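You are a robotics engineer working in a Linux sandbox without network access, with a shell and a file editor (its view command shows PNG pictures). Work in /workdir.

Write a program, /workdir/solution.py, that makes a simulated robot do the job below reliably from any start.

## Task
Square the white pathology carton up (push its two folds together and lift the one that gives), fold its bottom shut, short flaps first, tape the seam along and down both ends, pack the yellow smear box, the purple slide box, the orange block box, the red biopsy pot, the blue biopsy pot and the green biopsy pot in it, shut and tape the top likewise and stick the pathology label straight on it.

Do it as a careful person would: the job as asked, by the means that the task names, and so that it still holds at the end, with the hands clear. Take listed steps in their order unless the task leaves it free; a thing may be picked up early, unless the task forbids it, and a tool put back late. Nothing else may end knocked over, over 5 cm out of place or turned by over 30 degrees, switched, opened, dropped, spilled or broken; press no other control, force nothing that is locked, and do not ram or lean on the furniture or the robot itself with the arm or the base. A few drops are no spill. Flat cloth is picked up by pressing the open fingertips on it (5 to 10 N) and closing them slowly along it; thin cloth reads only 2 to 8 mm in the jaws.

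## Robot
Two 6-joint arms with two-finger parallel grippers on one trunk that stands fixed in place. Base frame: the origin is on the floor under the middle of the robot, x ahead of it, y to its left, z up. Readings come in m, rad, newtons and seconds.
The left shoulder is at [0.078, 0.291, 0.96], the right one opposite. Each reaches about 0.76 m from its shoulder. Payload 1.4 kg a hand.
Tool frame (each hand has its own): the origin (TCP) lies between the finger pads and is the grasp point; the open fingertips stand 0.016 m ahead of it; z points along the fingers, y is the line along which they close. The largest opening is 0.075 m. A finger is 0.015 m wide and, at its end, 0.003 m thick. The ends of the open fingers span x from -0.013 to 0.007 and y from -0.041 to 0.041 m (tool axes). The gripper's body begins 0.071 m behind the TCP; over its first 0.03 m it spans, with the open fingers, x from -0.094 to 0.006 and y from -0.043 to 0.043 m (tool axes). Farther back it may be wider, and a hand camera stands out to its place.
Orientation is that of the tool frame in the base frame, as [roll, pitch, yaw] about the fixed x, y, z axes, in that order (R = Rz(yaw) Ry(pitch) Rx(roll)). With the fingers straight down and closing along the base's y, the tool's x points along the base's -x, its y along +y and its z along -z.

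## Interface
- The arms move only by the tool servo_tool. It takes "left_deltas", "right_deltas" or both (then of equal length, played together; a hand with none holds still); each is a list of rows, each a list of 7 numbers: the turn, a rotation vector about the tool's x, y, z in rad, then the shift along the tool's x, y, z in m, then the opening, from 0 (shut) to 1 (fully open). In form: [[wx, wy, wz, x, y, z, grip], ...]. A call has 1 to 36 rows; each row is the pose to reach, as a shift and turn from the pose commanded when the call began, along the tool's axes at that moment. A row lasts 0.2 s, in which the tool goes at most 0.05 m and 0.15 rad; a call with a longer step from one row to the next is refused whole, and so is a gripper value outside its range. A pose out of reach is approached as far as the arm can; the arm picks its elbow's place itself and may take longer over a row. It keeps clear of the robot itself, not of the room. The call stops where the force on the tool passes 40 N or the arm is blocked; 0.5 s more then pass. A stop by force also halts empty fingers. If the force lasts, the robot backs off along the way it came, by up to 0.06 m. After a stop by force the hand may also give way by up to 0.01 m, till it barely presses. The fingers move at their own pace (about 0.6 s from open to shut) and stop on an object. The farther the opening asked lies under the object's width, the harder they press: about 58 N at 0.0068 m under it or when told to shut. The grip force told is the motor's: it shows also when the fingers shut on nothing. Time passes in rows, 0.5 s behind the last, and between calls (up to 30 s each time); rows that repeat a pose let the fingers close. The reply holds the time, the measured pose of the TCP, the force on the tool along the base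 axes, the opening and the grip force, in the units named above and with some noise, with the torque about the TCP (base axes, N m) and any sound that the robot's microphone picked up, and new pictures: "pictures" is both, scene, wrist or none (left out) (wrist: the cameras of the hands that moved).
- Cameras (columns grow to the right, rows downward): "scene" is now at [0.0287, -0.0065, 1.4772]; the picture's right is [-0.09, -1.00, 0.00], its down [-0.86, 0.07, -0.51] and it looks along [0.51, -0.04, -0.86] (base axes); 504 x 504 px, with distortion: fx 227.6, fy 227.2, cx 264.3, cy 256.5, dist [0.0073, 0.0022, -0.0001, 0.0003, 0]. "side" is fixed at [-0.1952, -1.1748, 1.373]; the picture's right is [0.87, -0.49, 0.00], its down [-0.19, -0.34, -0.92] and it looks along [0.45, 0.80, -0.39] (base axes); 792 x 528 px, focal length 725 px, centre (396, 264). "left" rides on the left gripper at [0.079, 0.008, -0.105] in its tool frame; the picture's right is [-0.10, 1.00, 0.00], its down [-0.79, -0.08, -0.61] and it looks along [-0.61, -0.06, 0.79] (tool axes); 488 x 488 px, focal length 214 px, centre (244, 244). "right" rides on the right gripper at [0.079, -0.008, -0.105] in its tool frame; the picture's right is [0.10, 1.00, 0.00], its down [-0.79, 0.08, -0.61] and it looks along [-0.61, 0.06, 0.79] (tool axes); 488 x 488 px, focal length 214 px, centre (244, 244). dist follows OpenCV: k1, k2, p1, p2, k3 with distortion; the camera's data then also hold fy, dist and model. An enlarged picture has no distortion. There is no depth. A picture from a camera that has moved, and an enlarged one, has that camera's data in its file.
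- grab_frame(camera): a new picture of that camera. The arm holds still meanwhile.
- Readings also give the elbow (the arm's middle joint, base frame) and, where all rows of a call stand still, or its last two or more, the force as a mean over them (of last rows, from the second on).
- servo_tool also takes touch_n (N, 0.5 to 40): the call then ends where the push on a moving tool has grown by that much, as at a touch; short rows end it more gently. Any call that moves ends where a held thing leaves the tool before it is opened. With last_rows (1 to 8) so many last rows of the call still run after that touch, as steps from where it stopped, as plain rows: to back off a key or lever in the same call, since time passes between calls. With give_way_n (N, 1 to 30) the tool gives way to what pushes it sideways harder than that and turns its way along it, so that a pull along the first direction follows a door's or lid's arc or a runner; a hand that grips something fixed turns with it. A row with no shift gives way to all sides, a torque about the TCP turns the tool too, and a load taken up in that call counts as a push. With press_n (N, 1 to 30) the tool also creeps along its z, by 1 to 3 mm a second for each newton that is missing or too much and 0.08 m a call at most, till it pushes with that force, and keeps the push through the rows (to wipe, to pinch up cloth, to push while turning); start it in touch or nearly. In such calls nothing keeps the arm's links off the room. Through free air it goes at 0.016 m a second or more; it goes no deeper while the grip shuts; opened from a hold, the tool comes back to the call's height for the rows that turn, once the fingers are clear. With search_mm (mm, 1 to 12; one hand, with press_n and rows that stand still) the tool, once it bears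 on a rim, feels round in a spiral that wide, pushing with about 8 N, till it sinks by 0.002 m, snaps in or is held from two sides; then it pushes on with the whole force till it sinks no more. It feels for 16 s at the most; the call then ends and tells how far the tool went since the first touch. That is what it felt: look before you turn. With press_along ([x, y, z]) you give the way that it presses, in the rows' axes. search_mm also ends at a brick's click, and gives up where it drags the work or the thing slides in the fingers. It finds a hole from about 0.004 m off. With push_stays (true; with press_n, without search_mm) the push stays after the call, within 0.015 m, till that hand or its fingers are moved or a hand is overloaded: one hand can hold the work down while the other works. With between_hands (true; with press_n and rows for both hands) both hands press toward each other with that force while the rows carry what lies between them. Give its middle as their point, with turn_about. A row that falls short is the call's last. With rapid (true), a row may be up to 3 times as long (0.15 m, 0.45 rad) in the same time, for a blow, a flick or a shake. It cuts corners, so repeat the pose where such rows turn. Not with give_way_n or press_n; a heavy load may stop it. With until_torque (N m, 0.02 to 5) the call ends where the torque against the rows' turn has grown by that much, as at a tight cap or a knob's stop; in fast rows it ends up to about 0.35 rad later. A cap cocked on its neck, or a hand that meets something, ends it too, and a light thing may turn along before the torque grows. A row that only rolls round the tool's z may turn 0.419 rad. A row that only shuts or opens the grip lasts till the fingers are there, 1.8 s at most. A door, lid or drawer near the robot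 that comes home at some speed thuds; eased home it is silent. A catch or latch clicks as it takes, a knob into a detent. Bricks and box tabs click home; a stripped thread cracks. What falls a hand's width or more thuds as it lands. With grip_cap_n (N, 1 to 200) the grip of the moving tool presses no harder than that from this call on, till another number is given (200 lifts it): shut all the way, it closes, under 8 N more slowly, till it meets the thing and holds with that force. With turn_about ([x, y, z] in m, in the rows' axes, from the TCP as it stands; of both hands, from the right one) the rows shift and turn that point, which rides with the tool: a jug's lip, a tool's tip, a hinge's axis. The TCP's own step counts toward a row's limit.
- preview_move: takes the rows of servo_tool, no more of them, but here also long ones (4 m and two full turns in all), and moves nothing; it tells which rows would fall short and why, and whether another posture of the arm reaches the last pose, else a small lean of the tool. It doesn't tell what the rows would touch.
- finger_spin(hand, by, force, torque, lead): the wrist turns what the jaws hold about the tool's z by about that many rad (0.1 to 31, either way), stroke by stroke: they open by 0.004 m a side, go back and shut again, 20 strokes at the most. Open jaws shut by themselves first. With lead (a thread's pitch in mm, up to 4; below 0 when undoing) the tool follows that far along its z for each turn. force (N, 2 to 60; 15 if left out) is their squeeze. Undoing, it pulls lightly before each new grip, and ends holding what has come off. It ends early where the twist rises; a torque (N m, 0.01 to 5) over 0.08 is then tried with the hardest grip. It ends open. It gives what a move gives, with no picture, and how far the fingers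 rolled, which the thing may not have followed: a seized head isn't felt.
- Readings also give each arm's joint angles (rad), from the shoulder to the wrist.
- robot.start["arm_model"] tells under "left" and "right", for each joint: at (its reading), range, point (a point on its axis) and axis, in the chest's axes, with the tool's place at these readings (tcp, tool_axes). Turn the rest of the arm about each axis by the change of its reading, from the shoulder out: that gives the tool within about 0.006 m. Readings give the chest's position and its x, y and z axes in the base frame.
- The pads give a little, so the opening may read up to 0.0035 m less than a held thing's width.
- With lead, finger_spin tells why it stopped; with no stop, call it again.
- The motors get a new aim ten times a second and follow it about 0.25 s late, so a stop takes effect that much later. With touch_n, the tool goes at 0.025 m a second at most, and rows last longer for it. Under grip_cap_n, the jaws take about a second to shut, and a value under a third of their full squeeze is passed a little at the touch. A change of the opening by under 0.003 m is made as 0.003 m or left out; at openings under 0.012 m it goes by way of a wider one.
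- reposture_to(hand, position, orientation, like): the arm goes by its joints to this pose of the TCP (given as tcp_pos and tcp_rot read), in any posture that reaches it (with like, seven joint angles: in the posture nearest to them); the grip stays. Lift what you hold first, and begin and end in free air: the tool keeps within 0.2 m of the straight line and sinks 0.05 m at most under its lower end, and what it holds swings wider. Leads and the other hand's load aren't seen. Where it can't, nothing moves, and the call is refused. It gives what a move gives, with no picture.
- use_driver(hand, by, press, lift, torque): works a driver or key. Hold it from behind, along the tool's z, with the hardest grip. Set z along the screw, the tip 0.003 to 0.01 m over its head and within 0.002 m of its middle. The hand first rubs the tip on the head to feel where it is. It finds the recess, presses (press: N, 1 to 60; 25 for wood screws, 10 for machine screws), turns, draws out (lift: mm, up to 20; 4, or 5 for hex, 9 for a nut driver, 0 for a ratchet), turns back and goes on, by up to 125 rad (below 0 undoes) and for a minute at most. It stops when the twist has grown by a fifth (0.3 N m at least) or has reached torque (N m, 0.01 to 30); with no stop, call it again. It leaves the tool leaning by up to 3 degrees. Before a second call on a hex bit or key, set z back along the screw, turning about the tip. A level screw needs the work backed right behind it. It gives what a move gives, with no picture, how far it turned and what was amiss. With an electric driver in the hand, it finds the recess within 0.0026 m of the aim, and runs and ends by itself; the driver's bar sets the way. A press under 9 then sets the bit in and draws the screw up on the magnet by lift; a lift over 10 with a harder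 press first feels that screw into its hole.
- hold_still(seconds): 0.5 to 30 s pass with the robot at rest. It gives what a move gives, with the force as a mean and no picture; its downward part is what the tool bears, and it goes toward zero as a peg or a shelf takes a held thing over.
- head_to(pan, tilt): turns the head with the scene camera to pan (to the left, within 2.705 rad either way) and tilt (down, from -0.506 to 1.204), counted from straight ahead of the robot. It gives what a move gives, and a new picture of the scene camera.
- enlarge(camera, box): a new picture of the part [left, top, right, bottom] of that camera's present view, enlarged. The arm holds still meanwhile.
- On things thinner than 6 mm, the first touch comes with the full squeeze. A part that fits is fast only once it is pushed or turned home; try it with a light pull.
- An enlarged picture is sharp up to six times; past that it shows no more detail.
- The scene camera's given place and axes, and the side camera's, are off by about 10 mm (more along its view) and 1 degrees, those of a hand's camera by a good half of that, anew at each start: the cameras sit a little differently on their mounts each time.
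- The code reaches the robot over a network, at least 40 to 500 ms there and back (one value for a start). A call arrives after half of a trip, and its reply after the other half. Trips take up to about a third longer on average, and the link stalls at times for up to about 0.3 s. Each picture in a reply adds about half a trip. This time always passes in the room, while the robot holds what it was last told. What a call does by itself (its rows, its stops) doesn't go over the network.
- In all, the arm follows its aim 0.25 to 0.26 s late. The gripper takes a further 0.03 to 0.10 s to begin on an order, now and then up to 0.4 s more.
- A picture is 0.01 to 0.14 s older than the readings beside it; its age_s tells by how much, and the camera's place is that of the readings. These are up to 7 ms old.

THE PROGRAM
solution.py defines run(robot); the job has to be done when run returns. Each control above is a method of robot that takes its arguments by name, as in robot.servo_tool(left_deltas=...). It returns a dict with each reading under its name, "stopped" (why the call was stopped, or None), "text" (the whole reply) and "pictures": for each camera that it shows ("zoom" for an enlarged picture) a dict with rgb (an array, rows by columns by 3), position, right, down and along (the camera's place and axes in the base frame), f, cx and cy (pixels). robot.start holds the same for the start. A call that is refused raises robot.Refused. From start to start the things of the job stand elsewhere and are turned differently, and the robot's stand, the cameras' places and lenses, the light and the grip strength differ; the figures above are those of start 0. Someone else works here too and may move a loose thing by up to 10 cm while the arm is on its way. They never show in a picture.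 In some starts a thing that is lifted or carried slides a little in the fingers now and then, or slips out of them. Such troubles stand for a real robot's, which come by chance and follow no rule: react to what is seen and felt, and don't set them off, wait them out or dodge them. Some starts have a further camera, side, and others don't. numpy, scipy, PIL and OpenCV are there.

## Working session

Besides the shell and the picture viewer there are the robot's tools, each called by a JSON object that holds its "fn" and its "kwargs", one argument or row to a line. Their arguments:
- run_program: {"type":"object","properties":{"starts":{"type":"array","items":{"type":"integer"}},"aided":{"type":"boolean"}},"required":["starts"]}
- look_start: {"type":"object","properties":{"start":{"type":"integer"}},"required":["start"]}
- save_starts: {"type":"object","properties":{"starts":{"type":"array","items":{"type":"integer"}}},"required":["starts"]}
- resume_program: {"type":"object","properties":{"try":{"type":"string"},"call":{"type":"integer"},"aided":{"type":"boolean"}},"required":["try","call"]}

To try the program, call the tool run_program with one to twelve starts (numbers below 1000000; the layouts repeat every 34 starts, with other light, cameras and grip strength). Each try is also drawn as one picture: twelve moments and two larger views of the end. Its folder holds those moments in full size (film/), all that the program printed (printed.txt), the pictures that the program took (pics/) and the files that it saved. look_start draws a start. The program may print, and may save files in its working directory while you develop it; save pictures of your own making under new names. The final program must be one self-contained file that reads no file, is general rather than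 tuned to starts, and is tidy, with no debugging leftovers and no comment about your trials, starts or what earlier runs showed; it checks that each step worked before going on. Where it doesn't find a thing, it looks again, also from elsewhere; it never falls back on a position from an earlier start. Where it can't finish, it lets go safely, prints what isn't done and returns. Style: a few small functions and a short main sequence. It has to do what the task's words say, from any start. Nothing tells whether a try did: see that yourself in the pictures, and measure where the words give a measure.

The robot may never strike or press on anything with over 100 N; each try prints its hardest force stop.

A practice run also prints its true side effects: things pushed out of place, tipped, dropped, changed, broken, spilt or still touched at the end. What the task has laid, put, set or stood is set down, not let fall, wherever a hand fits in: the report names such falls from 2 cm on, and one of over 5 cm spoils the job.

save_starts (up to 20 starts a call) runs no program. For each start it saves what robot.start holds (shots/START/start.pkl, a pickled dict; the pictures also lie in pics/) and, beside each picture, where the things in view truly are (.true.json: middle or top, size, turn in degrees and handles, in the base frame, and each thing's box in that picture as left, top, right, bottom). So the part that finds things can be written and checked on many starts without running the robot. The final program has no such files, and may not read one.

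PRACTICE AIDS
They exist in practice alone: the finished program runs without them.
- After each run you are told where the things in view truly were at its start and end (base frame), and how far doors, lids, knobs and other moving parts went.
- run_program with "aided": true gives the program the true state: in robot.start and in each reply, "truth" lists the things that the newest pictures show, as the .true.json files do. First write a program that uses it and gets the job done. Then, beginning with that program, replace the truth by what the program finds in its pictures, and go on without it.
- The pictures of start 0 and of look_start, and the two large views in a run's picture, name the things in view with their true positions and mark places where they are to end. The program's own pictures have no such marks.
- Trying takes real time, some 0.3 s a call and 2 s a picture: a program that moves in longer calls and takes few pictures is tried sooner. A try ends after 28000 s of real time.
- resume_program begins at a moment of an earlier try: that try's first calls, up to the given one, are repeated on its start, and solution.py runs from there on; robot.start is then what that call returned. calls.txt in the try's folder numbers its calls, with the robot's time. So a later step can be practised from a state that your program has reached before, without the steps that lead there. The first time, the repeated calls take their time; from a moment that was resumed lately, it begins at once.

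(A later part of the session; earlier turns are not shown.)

```bash
cd /workdir; ls; cat solution.py; cat resume.txt
```

```text
__pycache__
body.py
cnt
dev.py
dry.sh
e1.py
e2.py
e3.py
e4.py
e5.py
kin.py
lay.py
mot.py
off.py
pics
rect.py
resume.txt
runs
s1.py
sheet.sh
sheetn.sh
shots
solution.py
start0
tools_m.py
use.sh
v
import sys; sys.path.insert(0,'/workdir')
from e5 import *
def run(robot): staged(robot,[gunturn,gunup2,drift])
runs/054_start31 gunturn
```

```bash
cd /workdir; cat kin.py mot.py dev.py
```

```text
import numpy as np
from scipy.spatial.transform import Rotation as Rot

def rotv(v):
    v = np.asarray(v, float)
    a = np.linalg.norm(v)
    if a < 1e-12:
        return np.eye(3)
    x, y, z = v / a
    K = np.array([[0, -z, y], [z, 0, -x], [-y, x, 0]])
    return np.eye(3) + np.sin(a) * K + (1 - np.cos(a)) * K @ K

def logR(R):
    return Rot.from_matrix(R).as_rotvec()

def Rx(d): return rotv([np.radians(d), 0, 0])
def Ry(d): return rotv([0, np.radians(d), 0])
def Rz(d): return rotv([0, 0, np.radians(d)])
def unit(v):
    v = np.asarray(v, float)
    return v / np.linalg.norm(v)
DOWN = np.diag([-1., 1., -1.])
def frame(z, x):
    z = unit(z); x = np.asarray(x, float); x = unit(x - z * (x @ z))
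    return np.column_stack([x, np.cross(z, x), z])

class Chain:
    USED = [0, 1, 3, 4, 5, 6]
    def __init__(self, model, chest):
        u = self.USED
        self.at = np.array(model['at'])[u]
        self.lo, self.hi = np.array(model['range'])[u].T
        self.pts = np.array(model['point'])[u] + chest
        self.axes = np.array([unit(a) for a in np.array(model['axis'])[u]])
        self.tcp = np.array(model['tcp']) + chest
        self.tool = Rot.from_matrix(np.array(model['tool_axes']).T).as_matrix()
    def links(self, q):
        R, t = np.eye(3), np.zeros(3)
        pts, axes = [], []
        for p, a, d in zip(self.pts, self.axes, q - self.at):
            pts.append(R @ p + t); axes.append(R @ a)
            Q = rotv(a * d)
            t = t + R @ (p - Q @ p)
            R = R @ Q
        return R @ self.tcp + t, R @ self.tool, np.array(pts), np.array(axes)
    def fk(self, q):
        return self.links(q)[:2]
    def jac(self, q):
        p, R, pts, axes = self.links(q)
        return np.vstack([np.cross(axes, p - pts).T, axes.T])
    def ik(self, p, R, q=None, n=60):
        if q is None:
            d = p - self.pts[0]
            q = np.array([np.arctan2(d[1], d[0]) * self.axes[0][2], 0.3, 1.6, 0.8, 1.57, 0.])
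        q = np.array(q, float)
        for _ in range(n):
            p0, R0, pts, axes = self.links(q)
            e = np.r_[p - p0, 0.2 * logR(R @ R0.T)]
            if np.linalg.norm(e) < 1e-5:
                break
            J = np.vstack([np.cross(axes, p0 - pts).T, 0.2 * axes.T])
            dq = J.T @ np.linalg.solve(J @ J.T + 1e-4 * np.eye(6), e)
            q = np.clip(q + dq * min(1, 0.4 / np.abs(dq).max()), self.lo, self.hi)
        return q, np.linalg.norm(e)
    def solve(self, p, R, q=None):
        seeds = [q, None] + [np.array([0, 0.3, 1.6, 0.5, 1.57 + a, r]) for a in (-0.8, 0.8) for r in (-1.5, 1.5)]
        for seed in seeds:
            q, miss = self.ik(p, R, seed, 40)
            if miss < 1e-3:
                return q
        raise ValueError(f'cannot reach {np.round(p, 3)}')
    def margin(self, q):
        return np.minimum(q - self.lo, self.hi - q).min()
from kin import *

HANDS = ('left', 'right')
STIFF = np.array([80., 80., 80., 10., 10., 10.])
FRICTION = np.array([0.005, 0.015, 0.016, 0.02, 0.019, 0.017])
UP = np.array([0., 0., 1.])

class Arm:
    """One arm: the wanted pose (p, R) and push, and the command that makes the soft joints reach it."""
    def __init__(self, name, start):
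        self.name = name
        self.chain = Chain(start['arm_model'][name], np.array(start['chest position']))
        self.grip = 1.0
        self.load = (0.0, np.zeros(3))
        self.tip = np.zeros(3)
        self.read(start)
        self.restart(self.pos, self.rot)

    def read(self, reply):
        n = self.name
        self.pos = np.array(reply[n + '_tcp_pos'])
        self.rot = Rot.from_euler('xyz', reply[n + '_tcp_rot']).as_matrix()
        self.q = self.chain.ik(self.pos, self.rot, np.array(reply[n + '_joint angles'])[Chain.USED], 5)[0]
        self.force = np.array(reply[n + '_force'])
        self.width = reply[n + '_gripper_width']

    def restart(self, p, R):
        self.p, self.R = np.array(p, float), R
        self.cp, self.cR = self.p, R
        self.qd = self.qc = self.chain.ik(self.p, R, self.q)[0]
        self.push = np.zeros(3)
        self.way = np.zeros(6)
        self.bend = np.zeros(6)

    def command(self):
        self.qc = np.clip(self.qd + self.way * FRICTION + self.bend, self.chain.lo + 0.01, self.chain.hi - 0.01)
        return (*self.chain.fk(self.qc), self.grip)

    def aim(self, p, R, grip, push):
        q, miss = self.chain.ik(p, R, self.qd)
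        if miss > 0.004:
            raise ValueError(f'{self.name} cannot reach {np.round(p, 3)} {np.round(q, 2)} {miss:.3f}')
        self.way = np.where(np.abs(q - self.qd) > 3e-4, np.sign(q - self.qd), self.way)
        self.p, self.R, self.grip, self.push, self.qd = p, R, grip, push, q
        weight = self.load[0] * UP
        self.bend = self.chain.jac(q).T @ np.r_[push + weight, np.cross(R @ self.load[1], weight) + np.cross(R @ self.tip, push)] / STIFF
        return self.command()

    def learn(self, n=None):
        """Put what is left of the error down to the command; in touch with a face of normal n, take its place as felt."""
        if n is not None:
            self.p = self.p + n * ((self.at - self.goal) @ n)
            self.qd = self.chain.ik(self.p, self.R, self.qd)[0]
        e = self.qd - self.q
        self.cp, self.cR = self.chain.fk(self.qc - e)
        self.way = np.where(np.abs(e) > 0.15 * FRICTION, np.sign(e), self.way)
        return self.command()

    @property
    def at(self):
        return self.pos + self.rot @ self.tip

    @property
    def goal(self):
        return self.p + self.R @ self.tip

    def error(self):
        return np.linalg.norm(self.at - self.goal) + 0.1 * np.linalg.norm(logR(self.rot @ self.R.T))

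    def torques(self):
        return STIFF * (self.qc - self.q - (self.qc - self.qd - self.bend))

class Bot:
    def __init__(self, robot):
        self.robot = robot
        self.arm = {h: Arm(h, robot.start) for h in HANDS}
        self.last = robot.start
        self.n = 0

    def call(self, name, **kw):
        reply = getattr(self.robot, name)(**kw)
        self.n += 1
        odd = [l for l in reply.get('text', '').split('\n') if l and not l.startswith(('time', 'left_', 'right_', 'chest', 'head', 'left joints', 'right joints', 'heard', 'stops so far'))]
        if odd and name != 'enlarge' and name != 'grab_frame': print('   NOTE', self.n, odd)
        if 'left_tcp_pos' in reply:
            for a in self.arm.values():
                a.read(reply)
            self.last = reply
        return reply

    def place(self, h, p, R):
        a = self.arm[h]
        p = np.asarray(p) - R @ a.tip
        self.call('reposture_to', hand=h, position=list(map(float, p)), orientation=Rot.from_matrix(R).as_euler('xyz').tolist())
        a.restart(p, R)

    def play(self, rows, **kw):
        done, total = 0, max(map(len, rows.values()))
        while done < total:
            args = {}
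            for h, r in rows.items():
                a = self.arm[h]
                args[h + '_deltas'] = np.array([[*logR(a.cR.T @ R), *(a.cR.T @ (p - a.cp)), g] for p, R, g in r[done:done + 36]])
            n = min(1 + np.argmax(np.r_[np.linalg.norm(r[:-1, :3], axis=1) > 1.8, True]) for r in args.values())
            args = {k: r[:n].tolist() for k, r in args.items()}
            done += n
            for h, r in rows.items():
                self.arm[h].cp, self.arm[h].cR = r[done - 1][:2]
            reply = self.call('servo_tool', rapid=True, **args, **kw)
            if reply['stopped']:
                for h in rows:
                    self.arm[h].restart(self.arm[h].pos, self.arm[h].rot)
                break
        return reply

    def move(self, paths, v=0.15, w=0.6, rest=1, **kw):
        """paths: hand -> waypoints (p, R, grip, push), None for unchanged. The hands pass their n-th waypoints together."""
        rows = {h: [] for h in paths}
        for k in range(max(map(len, paths.values()))):
            legs, n = {}, 1
            for h, way in paths.items():
                a = self.arm[h]
                now = (a.p + a.R @ a.tip, a.R, a.grip, a.push)
                goal = [c if x is None else x for c, x in zip(now, tuple(way[min(k, len(way) - 1)]) + (None,) * 3)]
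                step, turn, more = np.asarray(goal[0]) - now[0], logR(a.R.T @ goal[1]), np.asarray(goal[3]) - a.push
                legs[h] = now, step, turn, goal[2], more
                n = max(n, np.linalg.norm(step) / (0.2 * v), np.linalg.norm(turn) / (0.2 * w), np.linalg.norm(more) / 2)
            n = int(np.ceil(n - 1e-6))
            for h, (now, step, turn, grip, more) in legs.items():
                a = self.arm[h]
                for t in np.arange(1, n + 1) / n:
                    R = now[1] @ rotv(turn * t)
                    rows[h].append(a.aim(now[0] + step * t - R @ a.tip, R, grip, now[3] + more * t))
        return self.play({h: r + r[-1:] * rest for h, r in rows.items()}, **kw)

    def travel(self, goals, v=0.3, w=1.2):
        """Free move: each tip goes straight to its goal (p, R, grip) while the tool turns the way its joints allow."""
        rows, ends, n = {}, {}, 2
        for h, (p, R, grip) in goals.items():
            a = self.arm[h]
            ends[h] = a.goal, a.qd, a.chain.solve(np.asarray(p) - R @ a.tip, R, a.qd)
            n = max(n, np.linalg.norm(p - a.goal) / (0.2 * v), np.abs(ends[h][2] - a.qd).max() / (0.2 * w))
        n = int(np.ceil(1.3 * n))
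        for h, (p, R, grip) in goals.items():
            a, (p0, q0, q1) = self.arm[h], ends[h]
            rows[h] = []
            for t in 0.5 - 0.5 * np.cos(np.pi * np.arange(1, n + 1) / n):
                q = q0 + (q1 - q0) * t
                Rt = a.chain.fk(q)[1]
                q = a.chain.ik(p0 + (p - p0) * t - Rt @ a.tip, Rt, q, 15)[0]
                a.qd = a.qd if np.abs(q - a.qd).max() < 0.5 else q
                rows[h].append(a.aim(*a.chain.fk(q), grip, np.zeros(3)))
        return self.play({h: r + r[-1:] for h, r in rows.items()})

    def track(self, paths, v=0.05, tol=0.004, most=8):
        """Like move, point by point: what the tips fall short by is added to their push, up to most newtons."""
        extra = {h: np.zeros(3) for h in paths}
        for k in range(max(map(len, paths.values()))):
            for _ in range(3):
                step = {h: way[min(k, len(way) - 1)] for h, way in paths.items()}
                self.move({h: [(p, R, g, push + extra[h])] for h, (p, R, g, push) in step.items()}, v=v, rest=0)
                off = {h: self.arm[h].goal - self.arm[h].at for h in paths}
                for h in paths:
                    e = extra[h] + 180 * off[h]
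                    extra[h] = e * min(1, most / max(np.linalg.norm(e), 1e-9))
                if max(map(np.linalg.norm, off.values())) < tol:
                    break
        return max(map(np.linalg.norm, off.values()))

    def go(self, h, p=None, R=None, g=None, push=None, **kw):
        return self.move({h: [(p, R, g, push)]}, **kw)

    def settle(self, hands=HANDS, tol=0.002, tries=2):
        for _ in range(tries):
            off = [h for h in hands if self.arm[h].error() > tol]
            if not off:
                break
            self.play({h: [self.arm[h].learn()] * 2 for h in off})
import os, pickle, time, json
from PIL import Image
from mot import *
np.set_printoptions(precision=3, suppress=True, linewidth=200)
def project(pic, P):
    d = np.atleast_2d(P) - pic['position']
    x, y, z = d @ pic['right'], d @ pic['down'], d @ pic['along']
    return np.c_[pic['cx'] + pic['f'] * x / z, pic['cy'] + pic.get('fy', pic['f']) * y / z]
def ii(v): return '[' + ' '.join(str(int(round(x))) for x in v) + ']'
class Dev:
    def __init__(self, b):
        self.b = b; self.n = 0; self.cams = {}
        for c, p in b.robot.start['pictures'].items(): self.cams[c] = p
        self.T = {}
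        self.upd(b.robot.start)
    def upd(self, r):
        for t in r.get('truth', []) or []:
            self.T[t['name'].replace('white pathology carton', 'C')] = t
        self.fresh = [t['name'].replace('white pathology carton', 'C') for t in r.get('truth', []) or []]
    def peek(self, name, P=(0.45, 0, 0.85), size=0.5, cam=None):
        cam = cam or getattr(self, 'cam', 'side')
        if cam not in self.cams:
            self.cams[cam] = self.b.call('grab_frame', camera=cam)['pictures'][cam]
        pic = self.cams[cam]
        P = np.array(P, float)
        u, v = project(pic, P)[0]
        H, W = pic['rgb'].shape[:2]
        h = min(size / 2 * pic['f'] / ((P - pic['position']) @ pic['along']), W / 2 - 1); hv = h * H / W
        u = np.clip(u, h, W - h); v = np.clip(v, hv, H - hv)
        r = self.b.call('enlarge', camera=cam, box=[int(u - h), int(v - hv), int(u + h), int(v + hv)])
        self.upd(r)
        self.save(name, r['pictures']['zoom'])
        return r
    def save(self, name, pic):
        Image.fromarray(pic['rgb']).save(f'p{self.n:02d}_{name}.png')
        pickle.dump(pic, open(f'p{self.n:02d}_{name}.pkl', 'wb')); self.n += 1
    def grab(self, name, cam):
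        r = self.b.call('grab_frame', camera=cam); self.upd(r); self.cams[cam] = r['pictures'][cam]
        self.save(name, r['pictures'][cam]); return r
    def angles(self):
        return ' '.join(f"{''.join(w[0] for w in k.split()[1:])}={self.T[k]['now']:.0f}" for k in sorted(self.fresh) if 'now' in self.T[k])
    def st(self, tag, hands=HANDS):
        s = tag
        for h in hands:
            a = self.b.arm[h]
            s += f" | {h[0]} {ii(a.at * 1000)} e{ii((a.at - a.goal) * 1000)} r{ii(np.degrees(logR(a.rot @ a.R.T)))} F{ii(feel(a))}"
        print(s, self.b.last['stopped'] or '')

def feel(a):
    J = a.chain.jac(a.q)[:3]
    w = 1 / (STIFF * FRICTION)
    return np.linalg.lstsq(J.T * w[:, None], a.torques() * w, rcond=None)[0]
def counter():
    import fcntl
    with open('/workdir/cnt', 'r+') as f:
        k = int(f.read()); f.seek(0); f.write(str(k + 1)); f.truncate()
    return k

def staged(robot, stages):
    """resume.txt: 'runs/NNN_startS stage' (or empty); then stages after that one run."""
    words = open('/workdir/resume.txt').read().split()
    if words and 'arm_model' not in robot.start or words and robot.start['time'] > 0.5:
        b, d, S = pickle.load(open(f'/workdir/{words[0]}/ck_{words[1]}.pkl', 'rb')); b.robot = robot; d.n = 0
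        stages = stages[[f.__name__ for f in stages].index(words[1]) + 1:]
    else:
        b = Bot(robot); d = Dev(b); S = {}
    if isinstance(robot, Fake): robot.b = b
    for f in stages:
        f(b, d, S)
        b.robot = None; pickle.dump((b, d, S), open(f'ck_{f.__name__}.pkl', 'wb')); b.robot = robot
        print('== done', f.__name__, 'call', b.n, 't', b.last['time'])
def cosd(a): return np.cos(np.radians(a))
def sind(a): return np.sin(np.radians(a))

class Fake:
    """offline stand-in: goes exactly where told; catches reach errors before a real run"""
    def __init__(self, start): self.start = start; self.b = None
    def __getattr__(self, name):
        def f(**kw):
            b = self.b; r = dict(b.last); r['stopped'] = None; r['truth'] = []; r['text'] = ''
            if name == 'servo_tool':
                for h in HANDS:
                    rows = np.array(kw.get(h + '_deltas', [[0] * 7]), float)
                    st = np.diff(np.vstack([np.zeros(7), rows]), axis=0)
                    if np.linalg.norm(st[:, 3:6], axis=1).max() > 0.15 or np.linalg.norm(st[:, :3], axis=1).max() > 0.45: print('STEP too long', h)
            for h, a in b.arm.items():
                p, R, q = a.p, a.R, a.qd
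                if name == 'reposture_to' and kw['hand'] == h:
                    p, R = np.array(kw['position']), Rot.from_euler('xyz', kw['orientation']).as_matrix(); q = a.chain.ik(p, R)[0]
                r[h + '_tcp_pos'] = p; r[h + '_tcp_rot'] = Rot.from_matrix(R).as_euler('xyz'); r[h + '_joint angles'] = np.insert(q, 2, 0)
            pic = pickle.load(open('/workdir/shots/31/start.pkl', 'rb'))['pictures']['side']
            r['pictures'] = {k: pic for k in ('zoom', 'side', 'scene', 'left', 'right')}
            return r
        return f
```

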